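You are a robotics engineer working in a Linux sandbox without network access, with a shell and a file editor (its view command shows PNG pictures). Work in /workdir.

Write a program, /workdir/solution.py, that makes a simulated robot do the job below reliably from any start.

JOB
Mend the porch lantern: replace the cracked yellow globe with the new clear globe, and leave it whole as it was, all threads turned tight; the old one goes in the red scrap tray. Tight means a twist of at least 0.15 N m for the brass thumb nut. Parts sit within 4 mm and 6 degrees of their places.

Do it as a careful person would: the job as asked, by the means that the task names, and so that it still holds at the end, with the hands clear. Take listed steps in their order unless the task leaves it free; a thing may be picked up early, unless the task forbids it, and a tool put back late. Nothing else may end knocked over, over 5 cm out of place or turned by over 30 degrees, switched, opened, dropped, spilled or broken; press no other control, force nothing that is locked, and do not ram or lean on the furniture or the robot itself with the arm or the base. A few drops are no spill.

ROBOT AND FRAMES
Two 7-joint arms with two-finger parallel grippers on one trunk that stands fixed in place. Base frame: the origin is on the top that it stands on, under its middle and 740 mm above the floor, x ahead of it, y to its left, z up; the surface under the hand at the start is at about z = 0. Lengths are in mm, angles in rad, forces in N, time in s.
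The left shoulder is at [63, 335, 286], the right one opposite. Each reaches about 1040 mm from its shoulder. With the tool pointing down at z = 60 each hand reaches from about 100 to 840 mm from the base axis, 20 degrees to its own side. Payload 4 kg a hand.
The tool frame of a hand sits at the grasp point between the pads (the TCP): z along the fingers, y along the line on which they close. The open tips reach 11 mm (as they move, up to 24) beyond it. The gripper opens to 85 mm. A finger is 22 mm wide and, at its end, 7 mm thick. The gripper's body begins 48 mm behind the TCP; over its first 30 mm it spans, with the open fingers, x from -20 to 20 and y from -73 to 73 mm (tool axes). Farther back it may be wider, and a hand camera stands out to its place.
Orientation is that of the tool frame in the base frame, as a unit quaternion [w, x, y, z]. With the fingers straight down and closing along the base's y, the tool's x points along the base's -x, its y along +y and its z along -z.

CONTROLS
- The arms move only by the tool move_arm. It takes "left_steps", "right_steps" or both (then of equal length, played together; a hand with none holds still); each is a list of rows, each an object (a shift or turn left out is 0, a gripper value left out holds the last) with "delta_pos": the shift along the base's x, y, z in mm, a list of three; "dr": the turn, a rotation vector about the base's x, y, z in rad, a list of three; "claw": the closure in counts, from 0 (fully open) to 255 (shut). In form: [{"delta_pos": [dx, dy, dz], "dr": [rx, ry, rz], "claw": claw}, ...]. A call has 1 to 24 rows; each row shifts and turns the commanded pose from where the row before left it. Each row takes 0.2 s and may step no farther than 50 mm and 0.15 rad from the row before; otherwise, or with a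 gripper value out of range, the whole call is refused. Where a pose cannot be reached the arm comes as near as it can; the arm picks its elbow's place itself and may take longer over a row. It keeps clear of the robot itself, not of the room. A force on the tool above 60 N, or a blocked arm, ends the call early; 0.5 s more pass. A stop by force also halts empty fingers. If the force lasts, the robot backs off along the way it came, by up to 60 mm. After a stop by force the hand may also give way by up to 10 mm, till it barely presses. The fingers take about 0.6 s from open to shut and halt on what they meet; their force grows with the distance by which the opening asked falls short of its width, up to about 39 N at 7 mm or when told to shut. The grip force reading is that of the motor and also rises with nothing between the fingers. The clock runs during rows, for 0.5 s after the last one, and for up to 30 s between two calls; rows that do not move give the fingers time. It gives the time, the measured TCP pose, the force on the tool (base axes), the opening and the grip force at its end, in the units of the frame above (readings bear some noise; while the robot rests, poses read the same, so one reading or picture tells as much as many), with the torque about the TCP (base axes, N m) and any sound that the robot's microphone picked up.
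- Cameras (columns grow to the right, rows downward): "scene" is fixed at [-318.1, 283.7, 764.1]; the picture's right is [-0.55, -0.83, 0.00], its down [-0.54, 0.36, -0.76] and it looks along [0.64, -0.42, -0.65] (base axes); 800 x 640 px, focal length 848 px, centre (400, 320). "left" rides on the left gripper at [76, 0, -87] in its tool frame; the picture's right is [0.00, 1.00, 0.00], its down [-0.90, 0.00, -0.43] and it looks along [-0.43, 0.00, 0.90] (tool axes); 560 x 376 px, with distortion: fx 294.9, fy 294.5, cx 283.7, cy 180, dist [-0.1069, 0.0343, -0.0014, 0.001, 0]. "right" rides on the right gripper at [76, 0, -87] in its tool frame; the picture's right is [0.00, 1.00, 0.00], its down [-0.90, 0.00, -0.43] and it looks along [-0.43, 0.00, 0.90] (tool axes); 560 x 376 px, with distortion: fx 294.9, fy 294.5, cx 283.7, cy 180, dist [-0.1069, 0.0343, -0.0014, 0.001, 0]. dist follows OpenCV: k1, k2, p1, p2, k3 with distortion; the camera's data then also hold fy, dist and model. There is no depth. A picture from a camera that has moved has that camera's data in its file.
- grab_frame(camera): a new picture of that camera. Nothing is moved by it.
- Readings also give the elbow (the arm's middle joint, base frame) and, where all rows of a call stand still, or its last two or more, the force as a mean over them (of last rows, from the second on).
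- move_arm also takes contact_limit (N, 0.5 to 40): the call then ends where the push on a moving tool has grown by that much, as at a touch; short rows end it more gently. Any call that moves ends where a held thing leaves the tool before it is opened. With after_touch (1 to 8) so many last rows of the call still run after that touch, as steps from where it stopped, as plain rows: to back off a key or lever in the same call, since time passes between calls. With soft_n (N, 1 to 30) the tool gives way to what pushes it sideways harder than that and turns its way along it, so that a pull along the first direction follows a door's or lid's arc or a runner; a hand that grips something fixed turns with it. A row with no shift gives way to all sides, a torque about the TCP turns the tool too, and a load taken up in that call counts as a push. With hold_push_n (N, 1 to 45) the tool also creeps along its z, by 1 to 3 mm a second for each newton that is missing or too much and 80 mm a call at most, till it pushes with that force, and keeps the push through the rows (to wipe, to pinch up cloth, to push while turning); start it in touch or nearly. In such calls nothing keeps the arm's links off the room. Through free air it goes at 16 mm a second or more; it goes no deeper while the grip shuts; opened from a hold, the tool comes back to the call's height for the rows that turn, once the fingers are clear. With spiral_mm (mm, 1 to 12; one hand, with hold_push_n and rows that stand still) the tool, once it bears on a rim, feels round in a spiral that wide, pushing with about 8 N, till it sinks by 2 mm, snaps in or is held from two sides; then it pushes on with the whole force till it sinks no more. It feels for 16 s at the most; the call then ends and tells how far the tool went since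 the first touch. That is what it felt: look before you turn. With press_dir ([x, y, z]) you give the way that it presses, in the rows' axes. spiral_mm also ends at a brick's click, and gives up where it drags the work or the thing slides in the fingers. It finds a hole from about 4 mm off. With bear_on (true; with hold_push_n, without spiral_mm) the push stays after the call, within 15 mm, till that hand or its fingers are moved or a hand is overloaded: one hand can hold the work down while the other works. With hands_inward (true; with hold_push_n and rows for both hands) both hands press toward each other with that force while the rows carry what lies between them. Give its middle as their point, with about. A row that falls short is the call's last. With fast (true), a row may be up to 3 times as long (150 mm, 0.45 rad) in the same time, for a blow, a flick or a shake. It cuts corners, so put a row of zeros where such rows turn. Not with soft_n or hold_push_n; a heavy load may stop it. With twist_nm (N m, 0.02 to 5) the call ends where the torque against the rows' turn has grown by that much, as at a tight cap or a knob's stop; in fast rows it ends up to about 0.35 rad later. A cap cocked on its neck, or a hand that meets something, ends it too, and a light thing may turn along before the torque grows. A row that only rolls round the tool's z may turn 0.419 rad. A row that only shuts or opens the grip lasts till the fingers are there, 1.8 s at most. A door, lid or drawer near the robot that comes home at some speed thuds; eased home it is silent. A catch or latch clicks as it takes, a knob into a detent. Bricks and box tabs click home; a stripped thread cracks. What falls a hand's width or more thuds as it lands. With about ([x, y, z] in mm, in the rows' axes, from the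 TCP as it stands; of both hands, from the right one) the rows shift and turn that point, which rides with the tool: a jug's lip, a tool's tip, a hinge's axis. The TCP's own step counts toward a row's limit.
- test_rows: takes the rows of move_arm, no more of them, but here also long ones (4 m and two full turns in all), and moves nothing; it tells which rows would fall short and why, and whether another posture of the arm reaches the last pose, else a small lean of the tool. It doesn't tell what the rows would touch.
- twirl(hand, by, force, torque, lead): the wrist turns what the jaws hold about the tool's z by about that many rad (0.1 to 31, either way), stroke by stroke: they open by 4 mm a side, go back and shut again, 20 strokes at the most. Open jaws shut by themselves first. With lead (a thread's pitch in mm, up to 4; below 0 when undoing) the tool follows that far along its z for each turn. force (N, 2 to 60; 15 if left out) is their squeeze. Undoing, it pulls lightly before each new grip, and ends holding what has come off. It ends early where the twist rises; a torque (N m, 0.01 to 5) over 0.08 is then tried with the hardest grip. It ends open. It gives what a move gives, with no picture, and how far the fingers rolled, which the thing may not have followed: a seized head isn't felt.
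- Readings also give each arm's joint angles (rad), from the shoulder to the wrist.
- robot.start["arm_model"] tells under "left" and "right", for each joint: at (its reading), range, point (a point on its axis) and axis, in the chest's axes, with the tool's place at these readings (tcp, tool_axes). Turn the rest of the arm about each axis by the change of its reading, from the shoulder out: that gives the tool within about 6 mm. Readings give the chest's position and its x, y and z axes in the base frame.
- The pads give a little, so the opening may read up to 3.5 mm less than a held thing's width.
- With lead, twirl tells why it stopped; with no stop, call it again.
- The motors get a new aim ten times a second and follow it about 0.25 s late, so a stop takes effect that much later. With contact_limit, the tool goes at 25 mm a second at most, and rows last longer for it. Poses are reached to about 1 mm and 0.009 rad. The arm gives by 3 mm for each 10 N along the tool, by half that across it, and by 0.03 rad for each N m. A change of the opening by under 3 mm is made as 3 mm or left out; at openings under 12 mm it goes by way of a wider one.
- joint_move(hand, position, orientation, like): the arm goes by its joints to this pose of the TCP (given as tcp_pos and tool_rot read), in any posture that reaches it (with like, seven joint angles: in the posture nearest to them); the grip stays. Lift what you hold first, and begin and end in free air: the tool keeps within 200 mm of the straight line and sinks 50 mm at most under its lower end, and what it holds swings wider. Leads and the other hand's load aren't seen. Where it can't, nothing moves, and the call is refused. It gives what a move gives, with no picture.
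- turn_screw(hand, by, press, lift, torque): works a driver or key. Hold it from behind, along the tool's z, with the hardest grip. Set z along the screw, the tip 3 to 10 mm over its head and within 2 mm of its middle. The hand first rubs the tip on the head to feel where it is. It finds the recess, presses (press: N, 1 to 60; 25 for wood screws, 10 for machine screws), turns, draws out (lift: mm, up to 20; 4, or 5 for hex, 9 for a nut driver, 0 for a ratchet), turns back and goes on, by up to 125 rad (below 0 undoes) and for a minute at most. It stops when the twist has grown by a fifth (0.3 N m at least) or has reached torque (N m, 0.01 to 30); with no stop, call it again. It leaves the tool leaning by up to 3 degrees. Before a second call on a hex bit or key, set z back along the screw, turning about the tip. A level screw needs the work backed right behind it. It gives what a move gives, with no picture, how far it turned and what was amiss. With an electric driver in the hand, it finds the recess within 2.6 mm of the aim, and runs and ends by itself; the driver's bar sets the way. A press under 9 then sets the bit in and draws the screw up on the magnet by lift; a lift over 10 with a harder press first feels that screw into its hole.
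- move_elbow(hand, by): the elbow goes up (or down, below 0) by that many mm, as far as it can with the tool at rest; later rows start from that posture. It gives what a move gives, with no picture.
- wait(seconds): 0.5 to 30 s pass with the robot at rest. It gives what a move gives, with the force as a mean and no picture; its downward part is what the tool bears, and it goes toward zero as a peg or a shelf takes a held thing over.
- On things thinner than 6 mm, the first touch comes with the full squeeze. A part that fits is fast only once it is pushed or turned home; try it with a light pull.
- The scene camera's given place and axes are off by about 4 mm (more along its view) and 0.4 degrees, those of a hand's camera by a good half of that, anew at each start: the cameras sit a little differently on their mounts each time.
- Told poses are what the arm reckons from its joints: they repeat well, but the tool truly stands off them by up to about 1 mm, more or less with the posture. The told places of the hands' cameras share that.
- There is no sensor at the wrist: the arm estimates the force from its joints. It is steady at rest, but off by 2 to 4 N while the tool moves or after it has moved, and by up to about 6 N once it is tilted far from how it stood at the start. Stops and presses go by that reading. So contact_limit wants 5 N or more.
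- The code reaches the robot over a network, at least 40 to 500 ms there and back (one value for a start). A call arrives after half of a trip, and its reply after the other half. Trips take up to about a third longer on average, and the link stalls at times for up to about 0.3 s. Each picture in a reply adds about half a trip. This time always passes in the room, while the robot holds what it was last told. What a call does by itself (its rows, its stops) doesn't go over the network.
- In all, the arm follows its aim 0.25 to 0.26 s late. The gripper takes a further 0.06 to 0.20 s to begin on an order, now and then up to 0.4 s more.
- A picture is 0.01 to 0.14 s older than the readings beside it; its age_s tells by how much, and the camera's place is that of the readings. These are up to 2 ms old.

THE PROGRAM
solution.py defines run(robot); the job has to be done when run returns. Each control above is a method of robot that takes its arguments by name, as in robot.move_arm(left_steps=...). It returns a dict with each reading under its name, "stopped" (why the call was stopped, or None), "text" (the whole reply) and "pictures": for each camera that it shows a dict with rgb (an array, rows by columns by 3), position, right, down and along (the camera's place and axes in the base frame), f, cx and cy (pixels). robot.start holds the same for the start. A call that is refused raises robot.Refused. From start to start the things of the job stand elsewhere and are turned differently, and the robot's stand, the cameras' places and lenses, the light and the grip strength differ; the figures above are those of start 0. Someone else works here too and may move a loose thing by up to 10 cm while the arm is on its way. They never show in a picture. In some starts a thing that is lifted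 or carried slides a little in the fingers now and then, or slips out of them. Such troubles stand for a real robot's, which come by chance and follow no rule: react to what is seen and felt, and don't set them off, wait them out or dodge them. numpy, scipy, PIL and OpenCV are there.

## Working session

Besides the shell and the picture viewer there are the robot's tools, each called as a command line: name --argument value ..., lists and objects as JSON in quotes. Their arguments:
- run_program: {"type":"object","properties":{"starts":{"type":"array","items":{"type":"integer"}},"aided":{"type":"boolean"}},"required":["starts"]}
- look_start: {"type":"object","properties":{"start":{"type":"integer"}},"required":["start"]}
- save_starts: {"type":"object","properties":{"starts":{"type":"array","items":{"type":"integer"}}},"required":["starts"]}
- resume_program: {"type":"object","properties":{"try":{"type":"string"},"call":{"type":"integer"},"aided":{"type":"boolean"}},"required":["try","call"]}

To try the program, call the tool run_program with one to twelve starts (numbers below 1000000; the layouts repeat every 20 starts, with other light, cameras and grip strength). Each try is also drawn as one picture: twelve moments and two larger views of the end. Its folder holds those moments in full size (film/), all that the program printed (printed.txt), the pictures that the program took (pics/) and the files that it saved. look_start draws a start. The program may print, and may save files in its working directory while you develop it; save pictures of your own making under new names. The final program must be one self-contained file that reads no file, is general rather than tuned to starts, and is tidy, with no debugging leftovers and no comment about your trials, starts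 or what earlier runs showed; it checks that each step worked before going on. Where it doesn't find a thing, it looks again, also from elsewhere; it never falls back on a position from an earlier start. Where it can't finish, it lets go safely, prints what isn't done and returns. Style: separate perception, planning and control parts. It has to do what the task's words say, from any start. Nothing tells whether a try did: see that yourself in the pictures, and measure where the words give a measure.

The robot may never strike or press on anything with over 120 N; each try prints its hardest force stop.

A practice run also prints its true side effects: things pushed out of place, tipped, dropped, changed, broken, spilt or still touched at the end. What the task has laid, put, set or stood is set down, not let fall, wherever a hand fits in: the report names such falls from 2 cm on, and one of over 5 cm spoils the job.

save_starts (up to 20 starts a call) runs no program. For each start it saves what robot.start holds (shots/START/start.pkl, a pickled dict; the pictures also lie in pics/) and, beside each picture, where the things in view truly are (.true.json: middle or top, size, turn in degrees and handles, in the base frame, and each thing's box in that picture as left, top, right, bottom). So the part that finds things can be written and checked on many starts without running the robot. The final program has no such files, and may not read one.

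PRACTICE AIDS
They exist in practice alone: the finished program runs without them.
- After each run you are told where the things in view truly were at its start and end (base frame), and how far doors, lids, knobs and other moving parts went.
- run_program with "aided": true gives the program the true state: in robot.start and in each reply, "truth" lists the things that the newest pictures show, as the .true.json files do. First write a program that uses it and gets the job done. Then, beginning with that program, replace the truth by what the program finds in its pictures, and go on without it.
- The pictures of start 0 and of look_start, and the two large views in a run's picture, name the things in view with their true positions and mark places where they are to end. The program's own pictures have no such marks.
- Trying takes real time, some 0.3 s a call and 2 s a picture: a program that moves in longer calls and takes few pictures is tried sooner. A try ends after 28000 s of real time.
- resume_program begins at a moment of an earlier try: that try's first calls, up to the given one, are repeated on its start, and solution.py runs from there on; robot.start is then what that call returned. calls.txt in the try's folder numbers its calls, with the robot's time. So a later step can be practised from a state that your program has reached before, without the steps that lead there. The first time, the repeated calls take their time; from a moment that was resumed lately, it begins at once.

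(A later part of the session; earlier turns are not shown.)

View /tmp/ends.png

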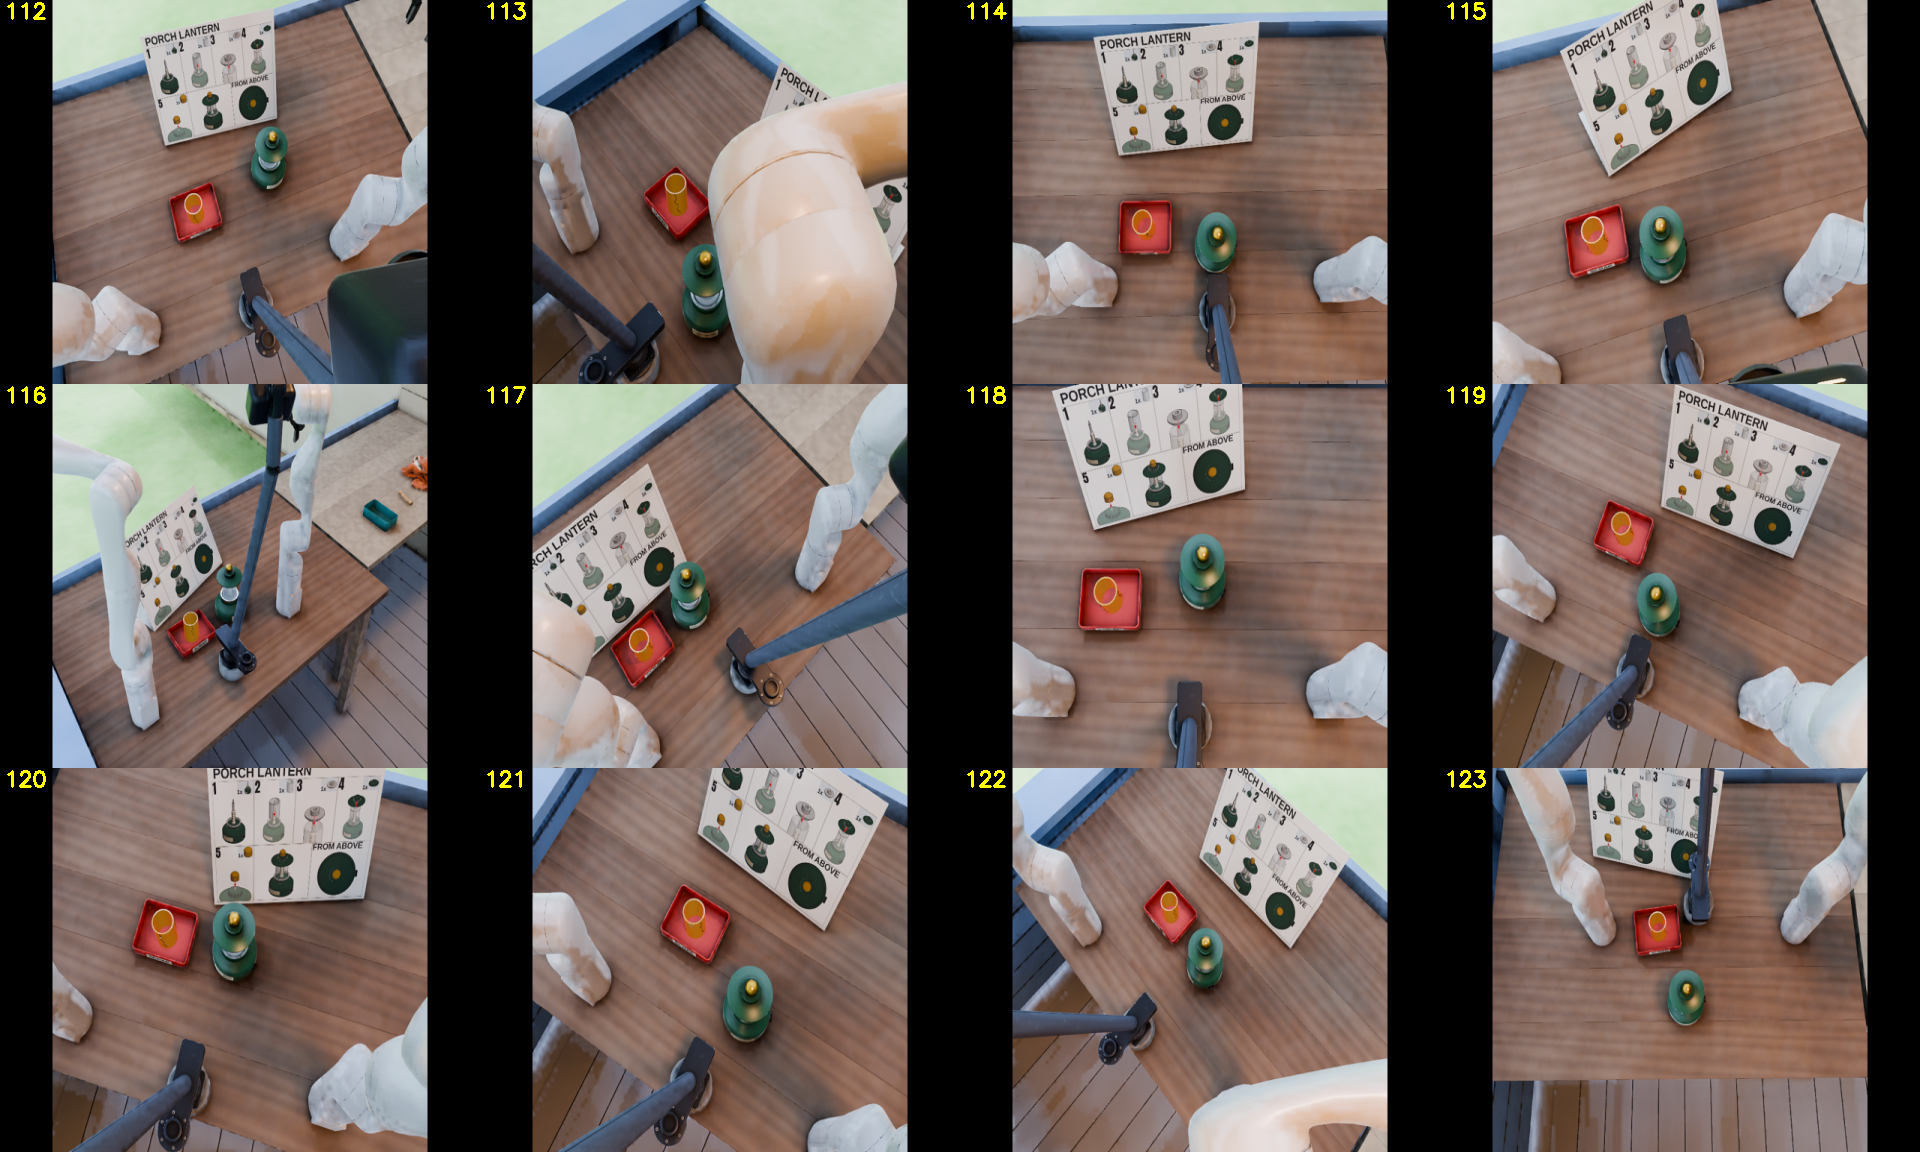

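```bash
cd /workdir && python3 - <<'E'
import glob, cv2, numpy as np
sel={114:(188,192,201,203,207),115:(160,163,171,174,177),117:(224,227,236,238,241),121:(231,234,243,245,248),123:(250,253,264,269,272)}
rows=[]
for s,ns in sel.items():
    r=[]
    for n in ns:
        f=glob.glob(f'runs/022_start{s}/pics/{n:03d}_*.png')[0]
        c=cv2.resize(cv2.imread(f),(392,263),interpolation=cv2.INTER_AREA); cv2.putText(c,f'{s}:{n}',(4,18),0,0.6,(0,255,255),2); r.append(c)
    rows.append(np.hstack(r))
cv2.imwrite('/tmp/retry.png',np.vstack(rows))
E
```

```text
(no output)
```

View /tmp/retry.png

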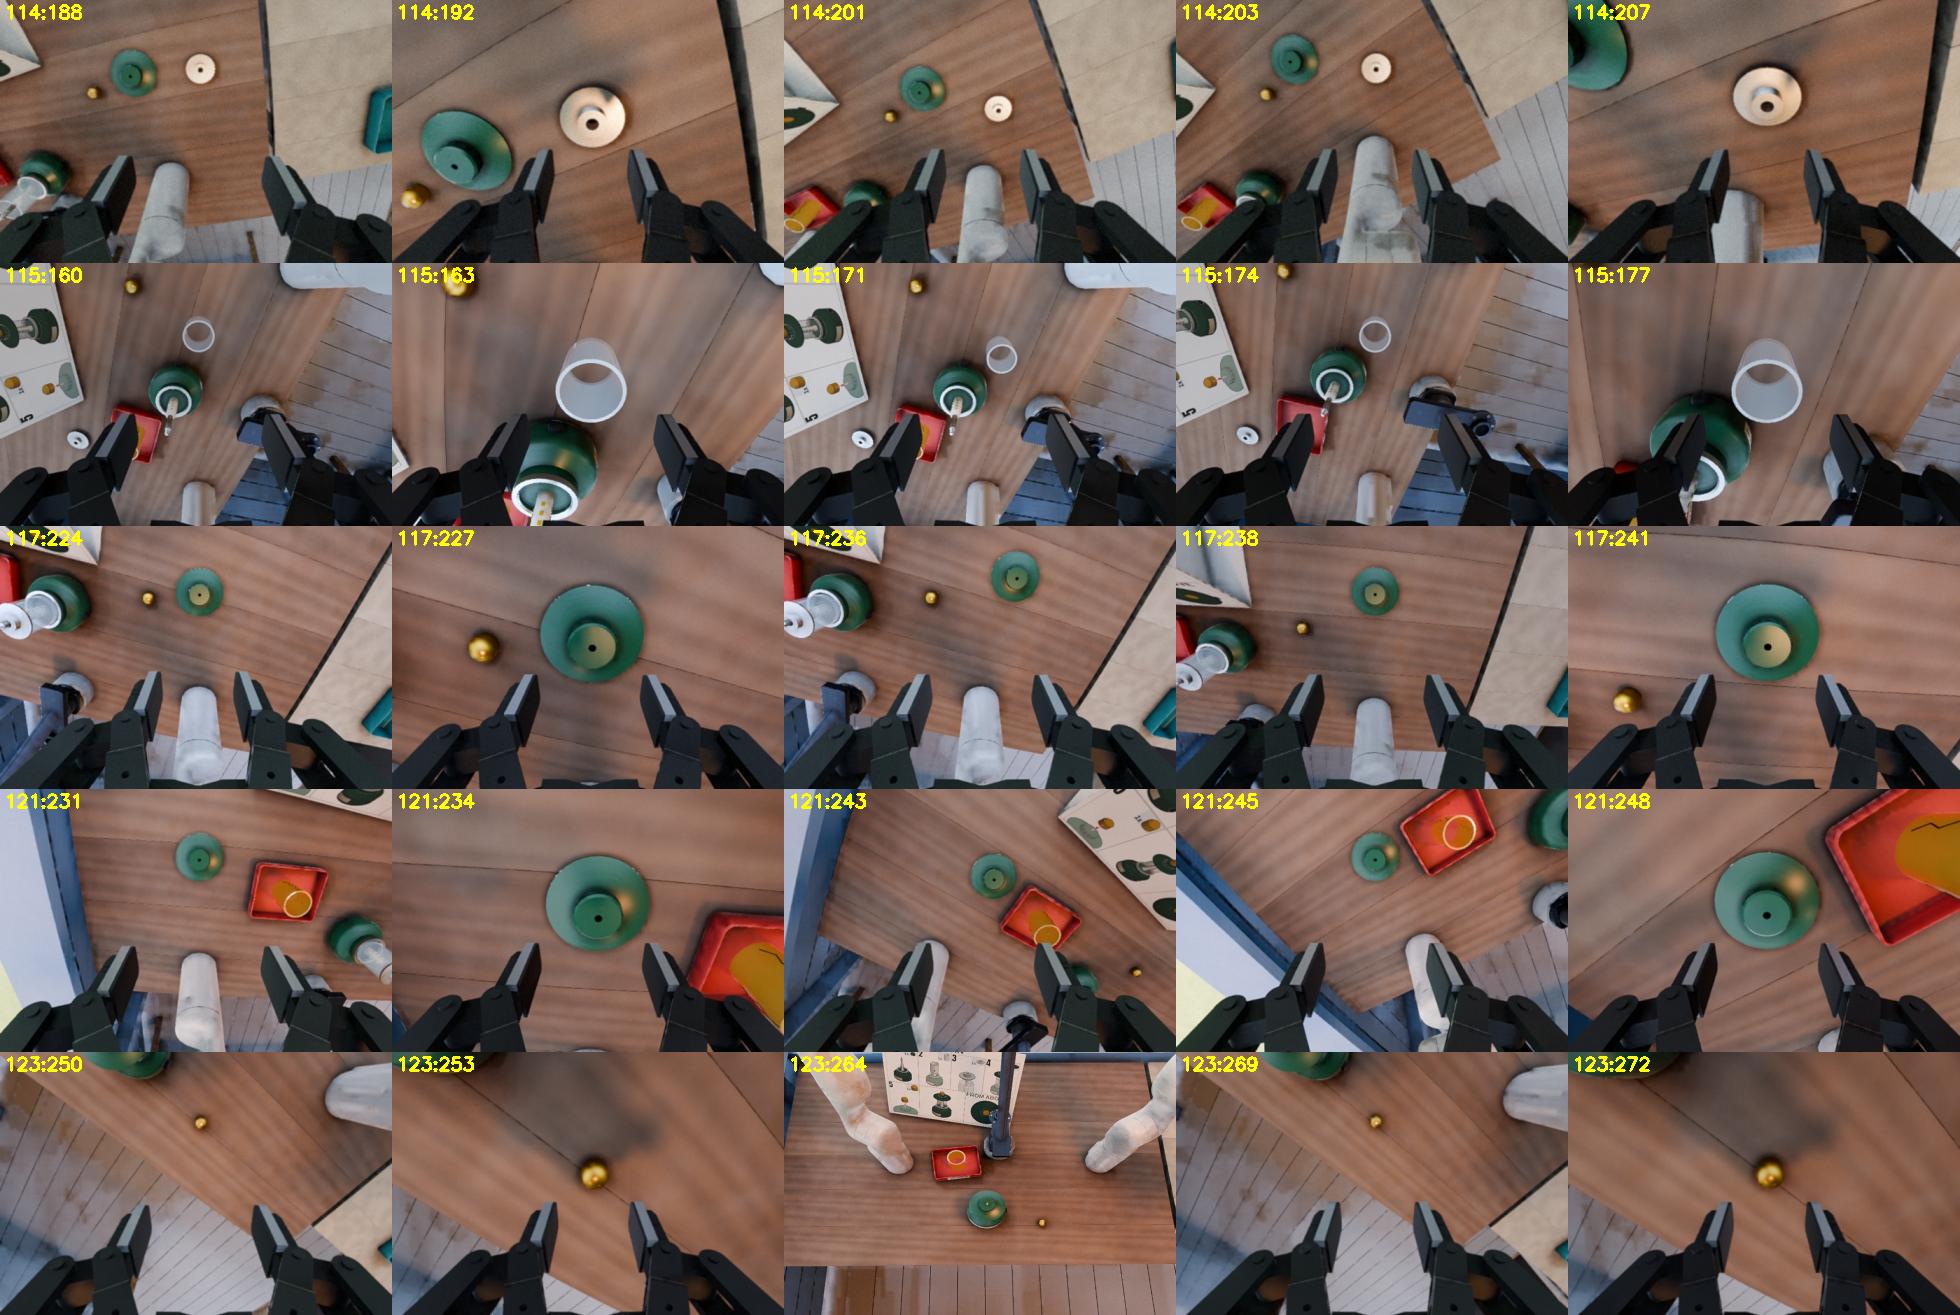

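run_program --starts '[124,125,126,127,128,129,130,131,132,133,134,135]' --aided false

```text
start 124: the program ran to its end; ended at 660 s after 274 calls; force stops 0; side effects: none; picture: runs/023_start124/film.png
truly, at the start (base frame, mm): lantern base middle [289.0, -114.0, 91.0], turned -124.0 degrees; clear globe middle [32.0, -92.0, 38.0], turned 1.0 degrees; lantern hood middle [291.0, -111.0, 161.0], turned -124.0 degrees; brass thumb nut middle [291.0, -111.0, 184.0], turned -124.0 degrees; cracked yellow globe middle [291.0, -111.0, 110.0], turned -124.0 degrees; scrap top [240.0, 105.0, 4.0], turned -90.0 degrees; lantern leaflet middle [563.0, -28.0, 133.0], turned -91.0 degrees
truly, at the end (base frame, mm): lantern base middle [291.0, -114.0, 91.0], turned -121.0 degrees; clear globe middle [293.0, -111.0, 110.0], turned 90.0 degrees; lantern reflector middle [293.0, -112.0, 151.0], turned -107.0 degrees; lantern hood middle [293.0, -112.0, 160.0], turned -135.0 degrees; brass thumb nut middle [293.0, -111.0, 184.0], turned 117.0 degrees; cracked yellow globe middle [241.0, 105.0, 42.0], turned -84.0 degrees; scrap top [240.0, 105.0, 4.0], turned -90.0 degrees
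The lantern is mended.

start 125: the program ran to its end; ended at 839 s after 308 calls; force stops 0; side effects: none; picture: runs/023_start125/film.png
truly, at the start (base frame, mm): lantern base middle [318.0, -113.0, 91.0], turned -79.0 degrees; clear globe middle [147.0, -64.0, 38.0], turned 69.0 degrees; lantern hood middle [317.0, -110.0, 161.0], turned -79.0 degrees; brass thumb nut middle [317.0, -110.0, 184.0], turned -79.0 degrees; cracked yellow globe middle [317.0, -110.0, 110.0], turned -79.0 degrees; scrap top [290.0, 155.0, 4.0], turned -90.0 degrees; lantern leaflet middle [574.0, -19.0, 133.0], turned -95.0 degrees
truly, at the end (base frame, mm): lantern base middle [319.0, -111.0, 91.0], turned -75.0 degrees; clear globe middle [318.0, -108.0, 110.0], turned 159.0 degrees; lantern reflector middle [319.0, -108.0, 151.0], turned -68.0 degrees; lantern hood middle [319.0, -108.0, 160.0], turned -45.0 degrees; brass thumb nut middle [319.0, -108.0, 184.0], turned -137.0 degrees; cracked yellow globe middle [290.0, 156.0, 42.0], turned -55.0 degrees
Trying again: the right hand was stopped (stopped (right hand): the held thing left the tool; the commanded pose is now the measured one).
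Trying again: the right hand was stopped (stopped (right hand): the held thing left the tool; the commanded pose is now the measured one).
The lantern is mended.

start 126: the program ran to its end; ended at 782 s after 293 calls; force stops 0; side effects: none; picture: runs/023_start126/film.png
truly, at the start (base frame, mm): lantern base middle [331.0, 40.0, 91.0], turned -114.0 degrees; clear globe middle [254.0, -126.0, 38.0], turned -82.0 degrees; lantern hood middle [332.0, 43.0, 161.0], turned -114.0 degrees; brass thumb nut middle [332.0, 43.0, 184.0], turned -114.0 degrees; cracked yellow globe middle [332.0, 43.0, 110.0], turned -114.0 degrees; scrap top [290.0, 255.0, 4.0], turned -90.0 degrees; red scrap tray middle [290.0, 255.0, 15.0], turned -90.0 degrees; lantern leaflet middle [575.0, 54.0, 133.0], turned -91.0 degrees
truly, at the end (base frame, mm): lantern base middle [330.0, 39.0, 91.0], turned -111.0 degrees; clear globe middle [331.0, 41.0, 110.0], turned 26.0 degrees; lantern hood middle [330.0, 41.0, 160.0], turned 28.0 degrees; brass thumb nut middle [331.0, 42.0, 184.0], turned 55.0 degrees; cracked yellow globe middle [290.0, 251.0, 42.0], turned 176.0 degrees; scrap top [290.0, 255.0, 4.0], turned -90.0 degrees
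Trying again: the left hand was stopped (stopped (left hand): the held thing left the tool; the commanded pose is now the measured one).
Trying again: the left hand was stopped (stopped (left hand): the held thing left the tool; the commanded pose is now the measured one).
The lantern is mended.

start 127: the program ran to its end; ended at 669 s after 270 calls; force stops 0; side effects: none; picture: runs/023_start127/film.png
truly, at the start (base frame, mm): lantern base middle [341.0, -177.0, 91.0], turned -102.0 degrees; clear globe middle [215.0, -245.0, 38.0], turned 61.0 degrees; lantern hood middle [342.0, -174.0, 161.0], turned -102.0 degrees; brass thumb nut middle [342.0, -174.0, 184.0], turned -102.0 degrees; cracked yellow globe middle [342.0, -174.0, 110.0], turned -102.0 degrees; scrap top [290.0, 55.0, 4.0], turned -90.0 degrees; lantern leaflet middle [563.0, -107.0, 133.0], turned -93.0 degrees
truly, at the end (base frame, mm): lantern base middle [341.0, -175.0, 91.0], turned -101.0 degrees; clear globe middle [341.0, -171.0, 110.0], turned -25.0 degrees; lantern hood middle [342.0, -171.0, 160.0], turned 40.0 degrees; brass thumb nut middle [342.0, -172.0, 184.0], turned -169.0 degrees; cracked yellow globe middle [288.0, 56.0, 42.0], turned 174.0 degrees; scrap top [290.0, 55.0, 4.0], turned -90.0 degrees
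The lantern is mended.

start 128: the program ran to its end; ended at 637 s after 274 calls; force stops 0; side effects: none; picture: runs/023_start128/film.png
truly, at the start (base frame, mm): lantern base middle [372.0, -41.0, 91.0], turned -122.0 degrees; clear globe middle [181.0, -29.0, 38.0], turned -53.0 degrees; lantern hood middle [374.0, -39.0, 161.0], turned -122.0 degrees; brass thumb nut middle [374.0, -39.0, 184.0], turned -122.0 degrees; cracked yellow globe middle [374.0, -39.0, 110.0], turned -122.0 degrees; scrap top [290.0, 155.0, 4.0], turned -90.0 degrees; lantern leaflet middle [613.0, -47.0, 133.0], turned -93.0 degrees; red scrap tray middle [290.0, 155.0, 15.0], turned -90.0 degrees
truly, at the end (base frame, mm): lantern base middle [373.0, -40.0, 91.0], turned -121.0 degrees; clear globe middle [375.0, -37.0, 110.0], turned 51.0 degrees; lantern hood middle [374.0, -37.0, 160.0], turned 22.0 degrees; brass thumb nut middle [374.0, -37.0, 184.0], turned 128.0 degrees; cracked yellow globe middle [291.0, 153.0, 42.0], turned 174.0 degrees; scrap top [290.0, 155.0, 4.0], turned -90.0 degrees
Trying again: the fingers did not close on the hood.
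The lantern is mended.

start 129: the program ran to its end; ended at 660 s after 254 calls; force stops 0; side effects: none; picture: runs/023_start129/film.png
truly, at the start (base frame, mm): lantern base middle [174.0, -66.0, 91.0], turned -98.0 degrees; clear globe middle [136.0, -197.0, 38.0], turned -179.0 degrees; lantern hood middle [174.0, -63.0, 161.0], turned -98.0 degrees; brass thumb nut middle [174.0, -63.0, 184.0], turned -98.0 degrees; scrap top [240.0, 105.0, 4.0], turned -90.0 degrees; lantern leaflet middle [491.0, -60.0, 133.0], turned -83.0 degrees
truly, at the end (base frame, mm): lantern base middle [174.0, -67.0, 91.0], turned -97.0 degrees; clear globe middle [175.0, -65.0, 110.0], turned 132.0 degrees; lantern hood middle [174.0, -65.0, 160.0], turned -141.0 degrees; brass thumb nut middle [174.0, -64.0, 184.0], turned -152.0 degrees; cracked yellow globe middle [241.0, 105.0, 42.0], turned 50.0 degrees; scrap top [240.0, 105.0, 4.0], turned -90.0 degrees
The lantern is mended.

start 130: the program ran to its end; ended at 660 s after 288 calls; force stops 0; side effects: none; picture: runs/023_start130/film.png
truly, at the start (base frame, mm): lantern base middle [270.0, -26.0, 91.0], turned -69.0 degrees; clear globe middle [136.0, -93.0, 38.0], turned -130.0 degrees; lantern hood middle [268.0, -23.0, 161.0], turned -69.0 degrees; brass thumb nut middle [268.0, -23.0, 184.0], turned -69.0 degrees; cracked yellow globe middle [268.0, -23.0, 110.0], turned -69.0 degrees; scrap top [290.0, 155.0, 4.0], turned -90.0 degrees; lantern leaflet middle [568.0, -16.0, 133.0], turned -83.0 degrees; red scrap tray middle [290.0, 155.0, 15.0], turned -90.0 degrees
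truly, at the end (base frame, mm): lantern base middle [270.0, -27.0, 91.0], turned -69.0 degrees; clear globe middle [270.0, -24.0, 110.0], turned -109.0 degrees; lantern hood middle [270.0, -24.0, 160.0], turned -41.0 degrees; brass thumb nut middle [269.0, -24.0, 184.0], turned -162.0 degrees; cracked yellow globe middle [290.0, 155.0, 42.0], turned 68.0 degrees; scrap top [290.0, 155.0, 4.0], turned -90.0 degrees
Trying again: the fingers did not close on the reflector.
The lantern is mended.

start 131: the program ran to its end; ended at 624 s after 265 calls; force stops 0; side effects: none; picture: runs/023_start131/film.png
truly, at the start (base frame, mm): lantern base middle [228.0, -73.0, 91.0], turned -82.0 degrees; clear globe middle [141.0, -193.0, 38.0], turned 9.0 degrees; lantern hood middle [227.0, -70.0, 161.0], turned -82.0 degrees; brass thumb nut middle [227.0, -70.0, 184.0], turned -82.0 degrees; cracked yellow globe middle [227.0, -70.0, 110.0], turned -82.0 degrees; scrap top [240.0, 155.0, 4.0], turned -90.0 degrees; lantern leaflet middle [550.0, -20.0, 133.0], turned -107.0 degrees; red scrap tray middle [240.0, 155.0, 15.0], turned -90.0 degrees
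truly, at the end (base frame, mm): lantern base middle [228.0, -75.0, 91.0], turned -81.0 degrees; clear globe middle [228.0, -72.0, 110.0], turned 37.0 degrees; lantern hood middle [227.0, -73.0, 160.0], turned -111.0 degrees; brass thumb nut middle [227.0, -72.0, 184.0], turned -142.0 degrees; cracked yellow globe middle [239.0, 153.0, 42.0], turned -70.0 degrees; scrap top [240.0, 155.0, 4.0], turned -90.0 degrees
The lantern is mended.

start 132: the program ran to its end; ended at 733 s after 321 calls; force stops 0; side effects: none; picture: runs/023_start132/film.png
truly, at the start (base frame, mm): lantern base middle [328.0, -169.0, 91.0], turned -85.0 degrees; clear globe middle [158.0, -1.0, 38.0], turned 47.0 degrees; lantern hood middle [328.0, -166.0, 161.0], turned -85.0 degrees; brass thumb nut middle [328.0, -166.0, 184.0], turned -85.0 degrees; cracked yellow globe middle [328.0, -166.0, 110.0], turned -85.0 degrees; scrap top [290.0, 105.0, 4.0], turned -90.0 degrees; lantern leaflet middle [595.0, -64.0, 133.0], turned -97.0 degrees
truly, at the end (base frame, mm): lantern base middle [329.0, -171.0, 91.0], turned -85.0 degrees; clear globe middle [330.0, -169.0, 110.0], turned -24.0 degrees; lantern reflector middle [329.0, -169.0, 151.0], turned -141.0 degrees; lantern hood middle [329.0, -169.0, 160.0], turned -15.0 degrees; brass thumb nut middle [329.0, -168.0, 184.0], turned 170.0 degrees; cracked yellow globe middle [291.0, 103.0, 42.0], turned -54.0 degrees; scrap top [290.0, 105.0, 4.0], turned -90.0 degrees
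Trying again: the brass thumb nut has left the fingers.
Trying again: the right hand was stopped (stopped in row 3 (right hand): the held thing left the tool; the commanded pose is now the measured one).
The lantern is mended.

start 133: the program ran to its end; ended at 647 s after 269 calls; force stops 0; side effects: none; picture: runs/023_start133/film.png
truly, at the start (base frame, mm): lantern base middle [184.0, -35.0, 91.0], turned -48.0 degrees; clear globe middle [348.0, -81.0, 38.0], turned -133.0 degrees; lantern hood middle [182.0, -33.0, 161.0], turned -48.0 degrees; brass thumb nut middle [182.0, -33.0, 184.0], turned -48.0 degrees; cracked yellow globe middle [182.0, -33.0, 110.0], turned -48.0 degrees; scrap top [290.0, 205.0, 4.0], turned -90.0 degrees; lantern leaflet middle [547.0, -78.0, 133.0], turned -88.0 degrees; red scrap tray middle [290.0, 205.0, 15.0], turned -90.0 degrees
truly, at the end (base frame, mm): lantern base middle [185.0, -37.0, 91.0], turned -48.0 degrees; clear globe middle [183.0, -35.0, 110.0], turned 111.0 degrees; lantern hood middle [183.0, -34.0, 160.0], turned -34.0 degrees; brass thumb nut middle [183.0, -34.0, 184.0], turned -146.0 degrees; cracked yellow globe middle [291.0, 203.0, 42.0], turned -63.0 degrees; scrap top [290.0, 205.0, 4.0], turned -90.0 degrees
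The lantern is mended.

start 134: the program ran to its end; ended at 776 s after 368 calls; force stops 0; side effects: lt plate on the floor; picture: runs/023_start134/film.png
truly, at the start (base frame, mm): lantern base middle [143.0, -5.0, 91.0], turned -87.0 degrees; clear globe middle [319.0, -53.0, 38.0], turned 82.0 degrees; lantern hood middle [142.0, -2.0, 161.0], turned -87.0 degrees; brass thumb nut middle [142.0, -2.0, 184.0], turned -87.0 degrees; cracked yellow globe middle [142.0, -2.0, 110.0], turned -87.0 degrees; scrap top [190.0, 205.0, 4.0], turned -90.0 degrees; lantern leaflet middle [484.0, 94.0, 133.0], turned -86.0 degrees; red scrap tray middle [190.0, 205.0, 15.0], turned -90.0 degrees
truly, at the end (base frame, mm): lantern base middle [142.0, -5.0, 91.0], turned -87.0 degrees; clear globe middle [142.0, -3.0, 110.0], turned -37.0 degrees; lantern hood middle [323.0, 439.0, 13.0], turned 12.0 degrees; brass thumb nut middle [182.0, -182.0, 11.0], turned -158.0 degrees; cracked yellow globe middle [190.0, 203.0, 42.0], turned -68.0 degrees; scrap top [190.0, 205.0, 4.0], turned -90.0 degrees
Trying again: the right hand was stopped (stopped (right hand): the held thing left the tool; the commanded pose is now the measured one).
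Trying again: the right hand was stopped (stopped (right hand): the held thing left the tool; the commanded pose is now the measured one).
Trying again: the fingers did not close on the reflector.
Trying again: the fingers did not close on the reflector.
Trying again: the fingers did not close on the reflector.
Trying again: the fingers did not close on the reflector.
Trying again: the reflector does not stay where it is seen.
Trying again: the right hand was stopped (stopped (left hand): the held thing left the tool; the commanded pose is now the measured one).
Trying again: the fingers did not close on the reflector.
Trying again: the fingers did not close on the reflector.
Trying again: no hand gets at the reflector.
Trying again: the fingers did not close on the reflector.
Stopped: the reflector could not be brought to its place. Not done: put the reflector back; put the hood back; screw the thumb nut tight.

start 135: the program ran to its end; ended at 649 s after 274 calls; force stops 0; side effects: none; picture: runs/023_start135/film.png
truly, at the start (base frame, mm): lantern base middle [219.0, -9.0, 91.0], turned -81.0 degrees; clear globe middle [211.0, -146.0, 38.0], turned -86.0 degrees; lantern hood middle [219.0, -6.0, 161.0], turned -81.0 degrees; brass thumb nut middle [219.0, -6.0, 184.0], turned -81.0 degrees; cracked yellow globe middle [219.0, -6.0, 110.0], turned -81.0 degrees; scrap top [290.0, 155.0, 4.0], turned -90.0 degrees; lantern leaflet middle [588.0, -70.0, 133.0], turned -72.0 degrees; red scrap tray middle [290.0, 155.0, 15.0], turned -90.0 degrees
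truly, at the end (base frame, mm): lantern base middle [218.0, -11.0, 91.0], turned -81.0 degrees; clear globe middle [217.0, -9.0, 110.0], turned -80.0 degrees; lantern hood middle [218.0, -8.0, 161.0], turned -85.0 degrees; brass thumb nut middle [218.0, -8.0, 184.0], turned -157.0 degrees; cracked yellow globe middle [292.0, 155.0, 42.0], turned 4.0 degrees; scrap top [290.0, 155.0, 4.0], turned -90.0 degrees
The lantern is mended.
```

```bash
cd /workdir && cat src/20_view.py src/30_find.py src/35_world.py
```

```text
# ======================================================================================
# Perception
# ======================================================================================

WOOD = np.array([150.0, 112.0, 100.0], np.float32)


class View:
    """A picture with its camera, balanced so that the table's wood has a standard colour."""

    def __init__(self, picture, offset=(0, 0, 0), blinds=()):
        self.axes = np.column_stack([picture["right"], picture["down"], picture["along"]])
        self.eye = np.asarray(picture["position"], float) + self.axes @ np.asarray(offset, float)
        self.focal = np.float32([picture["f"], picture.get("fy", picture["f"])])
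        self.centre = np.float32([picture["cx"], picture["cy"]])
        self.distortion = np.float32(picture.get("dist", np.zeros(5)))
        self.blinds = list(blinds)
        self.usable = np.pad(np.ones(np.subtract(picture["rgb"].shape[:2], 6), np.float32), 3)
        self.rgb = self._balanced(cv2.GaussianBlur(picture["rgb"].astype(np.float32), (0, 0), 0.7))
        self.edges, self.colour = functools.cache(self._edges), functools.cache(self._colour)

    @staticmethod
    def _balanced(rgb):
        """Begin with the picture's warmest part; the gains then settle on what looks like wood."""
        samples, gains = (rgb[::4, ::4] + 1).reshape(-1, 3), np.ones(3, np.float32)
        for first in (True, False, False, False):
            r, g, b = (samples * gains).T
            wood = (r < 1.75 * g) & (b > 0.7 * g) & (g > 25)
            if wood.any():
                wood &= r > g * (min(1.15, np.percentile((r / g)[wood], 80)) if first else 1.22)
                wood &= (b < 1.08 * g) & (first | (g < 1.35 * WOOD[1]))
            if wood.mean() > 0.01:
                gains = WOOD / np.median(samples[wood], axis=0)
        return rgb * gains

    def _edges(self, by_hue):
        """The gradient's structure tensor; that of the hue is free of the highlights on brass."""
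        image = self.rgb
        if by_hue:
            r, g, b = np.moveaxis(image + 3, 2, 0)
            image = 250 * np.clip(2 * (b + 8) / (r + g), 0.4, 0.75)[..., None]
        gx, gy = (np.atleast_3d(cv2.Sobel(image, cv2.CV_32F, *order, scale=1 / 8))
                  for order in ((1, 0), (0, 1)))
        return np.dstack([(gx * gx).mean(2), (gx * gy).mean(2), (gy * gy).mean(2)])

    def _colour(self, name):
        """Where the picture has this colour, from 0 to 1."""
        r, g, b = np.moveaxis(self.rgb + 4, 2, 0)
        margins = {
            "green": lambda: np.minimum(g / r - 1.1, g / b - 0.9),
            "yellow": lambda: np.minimum(0.74 - (b + 6) / g, g / r - 0.38),
            "brass": lambda: np.maximum(margins["yellow"](),
                                        np.minimum.reduce([r / WOOD[0] - 1.6, r / g - 1.02, g / b - 1])),
            "red": lambda: np.minimum(r / g - 1.85, b / g - 0.4),
            "pale": lambda: np.minimum.reduce([b / r - 0.85, 1.22 - g / r, g / WOOD[1] - 1.15]),
            "white": lambda: np.minimum.reduce([g / r - 0.77, 1.22 - g / r, b / g - 0.8,
                                                g / WOOD[1] - 1.2]),
            "wood": lambda: np.minimum.reduce([r / g - 1.17, 1.62 - r / g, b / g - 0.76,
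                                               1.08 - b / g, g / WOOD[1] - 0.35,
                                               1.65 - g / WOOD[1]]) * 3,
        }
        return np.clip(0.5 + margins[name]() / 0.1, 0, 1).astype(np.float32)

    def project(self, points):
        x, y, depth = (self.axes.T @ (points - self.eye).reshape(-1, 3).T).astype(np.float32)
        depth = np.maximum(depth, 1)
        x, y = x / depth, y / depth
        k1, k2, p1, p2, k3 = self.distortion
        r2 = np.minimum(x * x + y * y, 3)
        gain = 1 + r2 * (k1 + r2 * (k2 + r2 * k3)) + 2 * p1 * y + 2 * p2 * x
        column = (x * gain + p2 * r2) * self.focal[0] + self.centre[0]
        row = (y * gain + p1 * r2) * self.focal[1] + self.centre[1]
        return np.stack([column, row], axis=-1).reshape(*points.shape[:-1], 2)

    def sample(self, image, points):
        """The image's values at a two-dimensional array of points in space."""
        return cv2.remap(image, self.project(points), None, cv2.INTER_LINEAR)

    def blot_out(self, body):
        """From now on, disregard the part of the picture that this body covers."""
        skin = np.vstack([body.ring(r + 1.5, z)[0] for r, z in body.shape.profile])
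        cv2.fillConvexPoly(self.usable, cv2.convexHull(self.project(skin).astype(np.int32)), 0)

    def sees(self, points, bodies=()):
        """Which points lie in the picture, hidden neither by the bodies nor by the own hand."""
        seen = self.sample(self.usable, points[None])[0] > 0.5
        steps = np.concatenate([np.arange(1, 30, 1.5), np.arange(30, 260, 2.5)])
        rays = points[:, None] + steps[:, None] * unit(self.eye - points)[:, None]
        for body in [*bodies, *self.blinds]:
            seen &= ~body.contains(rays).any(axis=1)
        return seen


@dataclass
class Fingers:
    """The room that a hand's fingers take up, as far as they hide things from its camera."""
    tcp: np.ndarray
    axes: np.ndarray
    opening: float

    def contains(self, points):
        x, y, z = np.moveaxis((points - self.tcp) @ self.axes, -1, 0)
        side = np.abs(y) - self.opening / 2
        pads = (np.abs(x) < 13) & (side > -1.5) & (side < 16) & (z < tip_reach(self.opening) + 2)
        links = (np.abs(x) < 20) & (side > -3) & (np.abs(y) < 78) & (z < -8)
        return pads | links | ((np.abs(x) < 30) & (np.abs(y) < 78) & (z < -46))


def tip_reach(opening):
    """How far the fingertips reach beyond the TCP."""
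    return float(np.interp(opening, [0, 26, 44, 56, 70, 85], [24, 23.5, 22, 20, 16.5, 11]))


def outline(view, body):
    """Points and tangents along the body's edges as this view would show them."""
    rim = np.vstack([body.ring(r, z)[0] for r, z in body.shape.contour])
    corners = rim[cv2.convexHull(view.project(rim), returnPoints=False)[:, 0]]
    corners = np.vstack([corners, corners[:1]])
    run = np.linalg.norm(np.diff(view.project(corners), axis=0), axis=1)
    run = np.concatenate([[0], np.cumsum(run)])

    def along(marks):
        return np.column_stack([np.interp(marks, run, c, period=run[-1]) for c in corners.T])

    marks = np.linspace(0, run[-1], 80, endpoint=False)
    pieces = [(along(marks), unit(along(marks + 0.5) - along(marks - 0.5) + 1e-9))]
    pieces += [body.ring(r, z, int(16 + 1.6 * r)) for r, z in body.shape.creases]
    return np.vstack([p for p, _ in pieces]), np.vstack([t for _, t in pieces])


class Match:
    """Rates how well the edges of a group of bodies lie on the edges of a picture."""

    def __init__(self, view, bodies, others, pivot, by_hue=False):
        edges = [outline(view, body) for body in bodies]
        points, tangents = np.vstack([p for p, _ in edges]), np.vstack([t for _, t in edges])
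        seen = view.sees(points, [*bodies, *others])
        points, tangents = points[seen], tangents[seen]
        tx, ty = unit(view.project(points + tangents) - view.project(points - tangents) + 1e-9).T
        self.view, self.pivot, self.points = view, pivot, points
        self.tensor = view.edges(by_hue)
        self.across = np.column_stack([ty * ty, -2 * tx * ty, tx * tx]).astype(np.float32)

    def sample(self, image, points, moves):
        spins = turn(moves[:, 3:]).transpose(0, 2, 1)
        return self.view.sample(image, (points - self.pivot) @ spins + moves[:, None, :3] + self.pivot)

    def rate(self, moves):
        """A rating from 0 to 1 for each move: a shift and a rotation vector about the pivot."""
        if len(self.points) < 24:
            return np.zeros(len(moves))
        energy = np.einsum("mpk,pk->mp", self.sample(self.tensor, self.points, moves), self.across)
        strength = np.sqrt(np.maximum(energy, 0))
        return (strength / (strength + 6)).mean(axis=1)


class BrassMatch(Match):
    """Rates the nut's shading too: it is bright where it mirrors the ceiling, and its hole is dark."""

    def __init__(self, view, bodies, others, pivot):
        nut = bodies[0]
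        super().__init__(view, bodies, others, pivot, by_hue=nut.quarters < 2)
        profile, points, normals = np.array([(0, 0), (3, 0), *NUT_WALL], float), [], []
        for start, end in zip(profile, profile[1:]):
            outward, upward = unit(end - start)
            for radius, height in np.linspace(start, end, 2 * int(math.dist(start, end) / 2) + 3)[1::2]:
                ring, tangents = nut.ring(radius, height, int(8 + 2 * radius))
                points.append(ring)
                normals.append(np.cross(tangents, nut.axis) * upward - nut.axis * outward)
        points, normals = np.vstack(points), np.vstack(normals)
        rays = unit(view.eye - points)
        facing, hole = (normals * rays).sum(axis=1), np.linalg.norm(points - nut.foot, axis=1) < 3
        seen = (facing > 0.25) & view.sees(points, others)
        mirrored = 2 * facing * normals[:, 2] - rays[:, 2]
        self.surface, self.weights = points[seen], (facing * (1 + 6 * hole))[seen]
        self.shading = (np.clip((mirrored + 0.1) / 0.7, 0, 1) * ~hole)[seen]
        self.brightness = view.rgb[..., 1].copy()

    def rate(self, moves):
        if len(self.surface) < 24:
            return np.zeros(len(moves))
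        weights = self.weights / self.weights.sum()
        seen = self.sample(self.brightness, self.surface, moves)
        seen, shading = seen - (seen @ weights)[:, None], self.shading - self.shading @ weights
        spread = np.sqrt(seen ** 2 @ weights * (shading ** 2 @ weights) + 1e-6)
        return 0.7 * super().rate(moves) + 0.3 * (seen @ (weights * shading)) / spread


def best_move(rate, spans, rounds=7):
    """The best rated mix of the given moves, each weighted between -1 and 1, and its rating."""
    spans = np.asarray(spans, float)
    random = np.random.default_rng(0)
    count = 90 * len(spans)
    weights = random.uniform(-1, 1, (6 * count, len(spans)))
    weights[0] = 0
    for _ in range(rounds):
        ratings = rate(weights @ spans)
        elite = weights[np.argsort(-ratings)[:24]]
        steps = elite[random.integers(24, size=count)] - elite[random.integers(24, size=count)]
        parents = elite[np.minimum(random.geometric(0.25, count) - 1, 23)]
        weights = np.vstack([elite, parents + steps * random.uniform(0.1, 1, (count, 1))])
    return elite[0] @ spans, float(ratings.max())


def shifts(*vectors):
    return [np.concatenate([v, np.zeros(3)]) for v in vectors]


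def tilts(*vectors):
    return [np.concatenate([np.zeros(3), v]) for v in vectors]


def fit(view, bodies, spans, others=(), pivot=None):
    """Move the bodies as one, within the spans, onto the picture's edges."""
    spans = np.asarray(spans, float)
    kind = BrassMatch if bodies[0].shape is NUT else Match
    for scale in (1.0, 0.2):
        match = kind(view, bodies, others, bodies[0].middle if pivot is None else pivot)
        move, rating = best_move(match.rate, spans * scale)
        bodies = [body.moved(move, match.pivot) for body in bodies]
    return bodies, rating


def paint_points(body, count):
    return np.vstack([body.ring(r, z, count)[0] for r, z in body.shape.paint])


def colour_share(view, bodies, others=()):
    """The share of the bodies' visible surface that has the right colour."""
    right = []
    for body in bodies:
        points = paint_points(body, 32)
        points = points[view.sees(points, [*bodies, *others])]
        if len(points):
            right.extend(view.sample(view.colour(body.shape.colour), points[None])[0])
    return float(np.mean(right)) if len(right) > 8 else 0.0


def poses(body, fallen):
    """The ways in which the body may stand where it is; all its rests if it may have fallen."""
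    point = np.array([*body.middle[:2], body.bottom])
    if body.shape is TRAY:
        return [resting(TRAY, point, 0, k * math.pi / 4) for k in range(4)]
    if fallen:
        return [resting(body.shape, point, quarters, k * math.pi / 4)
                for quarters in body.shape.rests for k in range(8 if quarters == 1 else 1)]
    return [body]


def sight(view, bodies, reach, others=(), fallen=False):
    """The bodies where this view shows them, within a reach along the table, and how surely."""
    sightings = []
    for first in poses(bodies[0], fallen):
        spans = shifts([reach, 0, 0], [0, reach, 0])
        if first.shape is TRAY or first.quarters == 1:
            spans += tilts(UP * math.pi / 7)
        sightings.append(fit(view, [first, *bodies[1:]], spans, others))
    # The reflector looks much the same either way up, and it mostly lands upright.
    bias = 0.02 * (bodies[0].shape is REFLECTOR)
    seen, rating = max(sightings, key=lambda s: s[1] - bias * s[0][0].quarters)
    surety = rating * math.sqrt(colour_share(view, seen, others))
    if fallen and not seen[0].shape.hollow and math.dist(view.eye, seen[0].middle) > 260:
        # From afar, a picture tells where a small part is, but not how it rests.
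        seen = [bodies[0].shifted((seen[0].middle - bodies[0].middle) * [1, 1, 0])]
    return seen, surety


def likely_shifts(views, bodies, reach, count):
    """Shifts along the table that put the bodies on their colours, with bare table round them."""
    marks = np.arange(-reach, reach, 8.0)
    grid = np.stack([*np.meshgrid(marks, marks), np.zeros((len(marks),) * 2)], axis=-1)
    shape = bodies[0].shape
    surround = np.vstack([bodies[0].ring(shape.radius * shape.stretch + 14, z, 10)[0]
                          for z in (0, shape.height / 2)])

    def share(view, colour, points):
        return np.mean([view.sample(view.colour(colour), grid + p) for p in points], axis=0)

    total = 0
    for view in views:
        coloured = np.mean([share(view, b.shape.colour, paint_points(b, 8)) for b in bodies], axis=0)
        total += coloured ** 2 * (0.2 + share(view, "wood", surround))
    total = cv2.GaussianBlur(total, (0, 0), 0.6)
    peaks = (total == cv2.dilate(total, np.ones((9, 9)))) & (total > 0.08)
    return grid[peaks][np.argsort(-total[peaks])[:count]]


def search(views, bodies, reach, others=(), fallen=False):
    """Places where the views show the bodies, as (bodies, how surely), the surest first."""
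    found = []
    for shift in likely_shifts(views, bodies, reach, 7):
        guess = [body.shifted(shift) for body in bodies]
        if any(other.gap(guess[0].middle) < 0 for other in others if other.shape is not TRAY):
            continue
        slack = 30 if bodies[0].shape is TRAY else 22 if fallen else 14
        seen = sorted((sight(view, guess, slack, others, fallen) for view in views), key=lambda s: -s[1])
        found.append((seen[0][0], float(np.mean([surety for _, surety in seen[:2]]))))
    return sorted(found, key=lambda s: -s[1])


class Room:
    """Free space: a point is free where a camera sees past it to the table's wood."""

    def __init__(self):
        self.masks = []

    def add(self, view):
        wood = cv2.blur(view.colour("wood"), (5, 5)) > 0.6
        self.masks.append((view, wood.astype(np.float32)))

    def witnesses(self, points):
        """How many views show each point of a two-dimensional array as free."""
        return sum(view.sample(mask, points) for view, mask in self.masks)

    def unseen(self, points):
        return self.witnesses(points) < 0.5


class World:
    """Where the things are, as far as the pictures have told."""

    LIKELY, SURE, CERTAIN = 0.35, 0.42, 0.55
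    DOUBT = 0.13                    # what a place loses each time that it proves empty

    def __init__(self, fixtures):
        self.room = Room()
        self.fixtures = fixtures    # the robot's post and the feet of its arms
        self.loose = {}             # the things that rest by themselves, by their shapes
        self.mounted = [OLD_GLOBE, REFLECTOR, HOOD, NUT]
        self.rise = 0.0             # how high the topmost part sits over its seat
        self.perch = None           # the topmost part from the lantern's foot, if it hangs askew
        self.fallen = set()         # the parts that may rest in any way
        self.ruled_out = []         # what was taken for a thing, and was not
        self.bumps = []             # the places and headings at which the fingers met something

    def knows(self, shape):
        return (BASE if shape in self.mounted else shape) in self.loose

    def body(self, shape):
        if not self.knows(shape):
            raise Trouble(f"the {shape.name} has been lost from sight")
        if shape not in self.mounted:
            return self.loose[shape]
        if self.perch and shape is self.perch.shape:
            return self.perch.shifted(self.loose[BASE].foot)
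        height = SEAT[shape] + self.rise * (shape is self.mounted[-1])
        return standing(shape, self.loose[BASE].foot, height)

    def bodies(self, without=()):
        return [self.body(shape) for shape in [*self.loose, *self.mounted]
                if self.knows(shape) and shape not in without]

    def group(self, shape):
        """The shapes by which a thing is recognised; the first of them rests by itself."""
        if shape is BASE or shape in self.mounted:
            return [BASE] + [part for part in self.mounted if part is not NUT]
        return [shape]

    def in_tray(self, shape):
        return (shape in self.loose and TRAY in self.loose and shape is not TRAY
                and self.loose[TRAY].gap(self.loose[shape].middle * [1, 1, 0] + 15 * UP) < -8)

    def put(self, body):
        """Note a thing that rests by itself, on the table or in the tray."""
        self.loose[body.shape] = body
        self.loose[body.shape] = body.shifted((TRAY_FLOOR * self.in_tray(body.shape) - body.bottom) * UP)

    def mount(self, part, rise=0.0):
        self.remove(part)
        self.mounted.append(part)
        self.rise = rise

    def remove(self, part):
        self.loose.pop(part, None)
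        if part in self.mounted:
            self.mounted.remove(part)
            self.rise, self.perch = 0.0, None

    def rule_out(self, shape):
        """Note that a thing is not where it was thought to be."""
        if shape in self.loose:
            self.ruled_out.append(self.loose[shape])
        self.remove(shape)

    def trust(self, sighting):
        """How far a sighting can be trusted: not at all on the robot, less where one was wrong."""
        (body, *_), surety = sighting
        place = body.middle[:2]
        if np.linalg.norm(self.fixtures - place, axis=1).min() < 65:
            return 0.0
        return surety - self.DOUBT * sum(math.dist(wrong.middle[:2], place) < 20
                                         for wrong in self.ruled_out if wrong.shape is body.shape)

    def track(self, view, shape, reach, keep_rest=False):
        """Bring a thing's place up to date from a near view. Tells whether it was seen."""
        group = self.group(shape)
        bodies, others = [self.body(s) for s in group], self.bodies(group)
        fallen = group[0] in self.fallen and not keep_rest
        seen, surety = sight(view, bodies, reach, others, fallen)
        if surety < self.CERTAIN:
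            elsewhere = max(search([view], bodies, 130, others, fallen), key=self.trust, default=None)
            if elsewhere and self.trust(elsewhere) > max(surety, self.SURE) + 0.05:
                seen, surety = elsewhere
        if surety < self.SURE:
            self.rule_out(group[0])
            return False
        self.put(seen[0])
        return True

    def discover(self, views, shape):
        """Look for a thing all over the table."""
        group = self.group(shape)
        guess = stack(TABLE_MIDDLE, group[1:]) if group[0] is BASE else [standing(shape, TABLE_MIDDLE)]
        found = search(views, guess, TABLE_REACH, self.bodies(group), group[0] in self.fallen)
        best = max(found, key=self.trust, default=None)
        if best and self.trust(best) > self.SURE:
            self.put(best[0][0])

    def shows(self, view, part):
        """Whether the view shows the part itself where it is thought to be."""
        return sight(view, [self.body(part)], 2.5, self.bodies([part]))[1] > self.LIKELY

    def discover_on_rod(self, view, part):
        """Look for a part that has dropped on the rod, where it may sit high and askew."""
        foot = self.body(BASE).foot
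        if part is NUT:
            height, spans = THREAD_START, shifts([4, 0, 0], [0, 4, 0], 2 * UP)
        else:
            leeway, tilt = (6, 0.2) if part.hollow else ((BASE.height - SEAT[part]) / 2, 0.5)
            height = SEAT[part] + leeway
            spans = shifts([18 * tilt, 0, 0], [0, 18 * tilt, 0], leeway * UP)
            spans += tilts([tilt, 0, 0], [0, tilt, 0])
        (seen,), rating = fit(view, [standing(part, foot, height)], spans, self.bodies())
        if rating * math.sqrt(colour_share(view, [seen], self.bodies())) > self.SURE:
            height = height if part is NUT else seen.middle[2] - part.height / 2
            self.mount(part, max(0.0, height - SEAT[part]))
            self.perch = seen.shifted(-foot) if seen.askew and part is HOOD else None


class Hold:
    """How a part sits between the fingers, in the tool's axes."""

    def __init__(self, body, grip, tcp, axes):
        self.shape, self.grip = body.shape, grip
        self.part = Body(body.shape, (body.foot - tcp) @ axes, axes.T @ body.axes)
        self.square_up()

    def square_up(self):
        """The pads centre the part and bring its axis into their plane."""
        part = self.part
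        spin = np.cross(part.axis, unit(part.axis * [1, 0, 1]))
        self.part = part.moved(np.concatenate([-part.middle * [0, 1, 0], spin]), part.middle)

    @property
    def lean(self):
        """The lean of the tool at which the part is upright."""
        x, _, z = self.part.axis
        return wrap(math.atan2(x, -z) - QUARTER) + QUARTER

    def placed(self, tcp, axes):
        """The part in the base frame, for this pose of the tool."""
        return Body(self.shape, tcp + axes @ self.part.foot, axes @ self.part.axes)

    def follow(self, view, tcp, axes):
        """Compare the part's outline with what is expected. Tells whether the part has slid."""
        if abs(self.lean) > 0.45:
            # Held so far aslant, it does not show enough of its outline.
            return False
        x, y, z = axes.T
        guess = self.placed(tcp, axes)
        if self.shape is NUT:
            # Its outline is too round to tell how it has slid.
            (seen,), _ = fit(view, [guess], shifts(7 * x, 2 * y))
            return abs((seen.foot - guess.foot) @ x) > 2.8
        spans = shifts(5 * x, 2 * y, 8 * z) + tilts(0.3 * y)
        (seen,), _ = fit(view, [guess.shifted(-3 * UP)], spans, pivot=tcp + 16 * z)
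        change = np.append((seen.foot - guess.foot) @ axes, math.dist(seen.axis, guess.axis))
        if (np.abs(change) < [1.8, math.inf, 2.5, 0.06]).all():
            return False
        self.part = Body(self.shape, (seen.foot - tcp) @ axes, axes.T @ seen.axes)
        self.square_up()
        return True

    def tool_pose(self, point, heading, lean=None):
        """The tool's pose that rests the part on this point; upright unless the lean is given."""
        axes = pointing(heading, self.lean if lean is None else lean)
        part = self.placed(np.zeros(3), axes)
        return point - [*part.middle[:2], part.bottom], axes


def camera_error(sightings):
    """A thing's true xy and the camera's offset, from (seen place, camera's axes) pairs."""
    matrix = np.vstack([np.hstack([np.eye(3)[:, :2], -axes]) for _, axes in sightings])
    solution = np.linalg.lstsq(matrix, np.concatenate([p for p, _ in sightings]), rcond=None)[0]
    return solution[:2], solution[2:]
```

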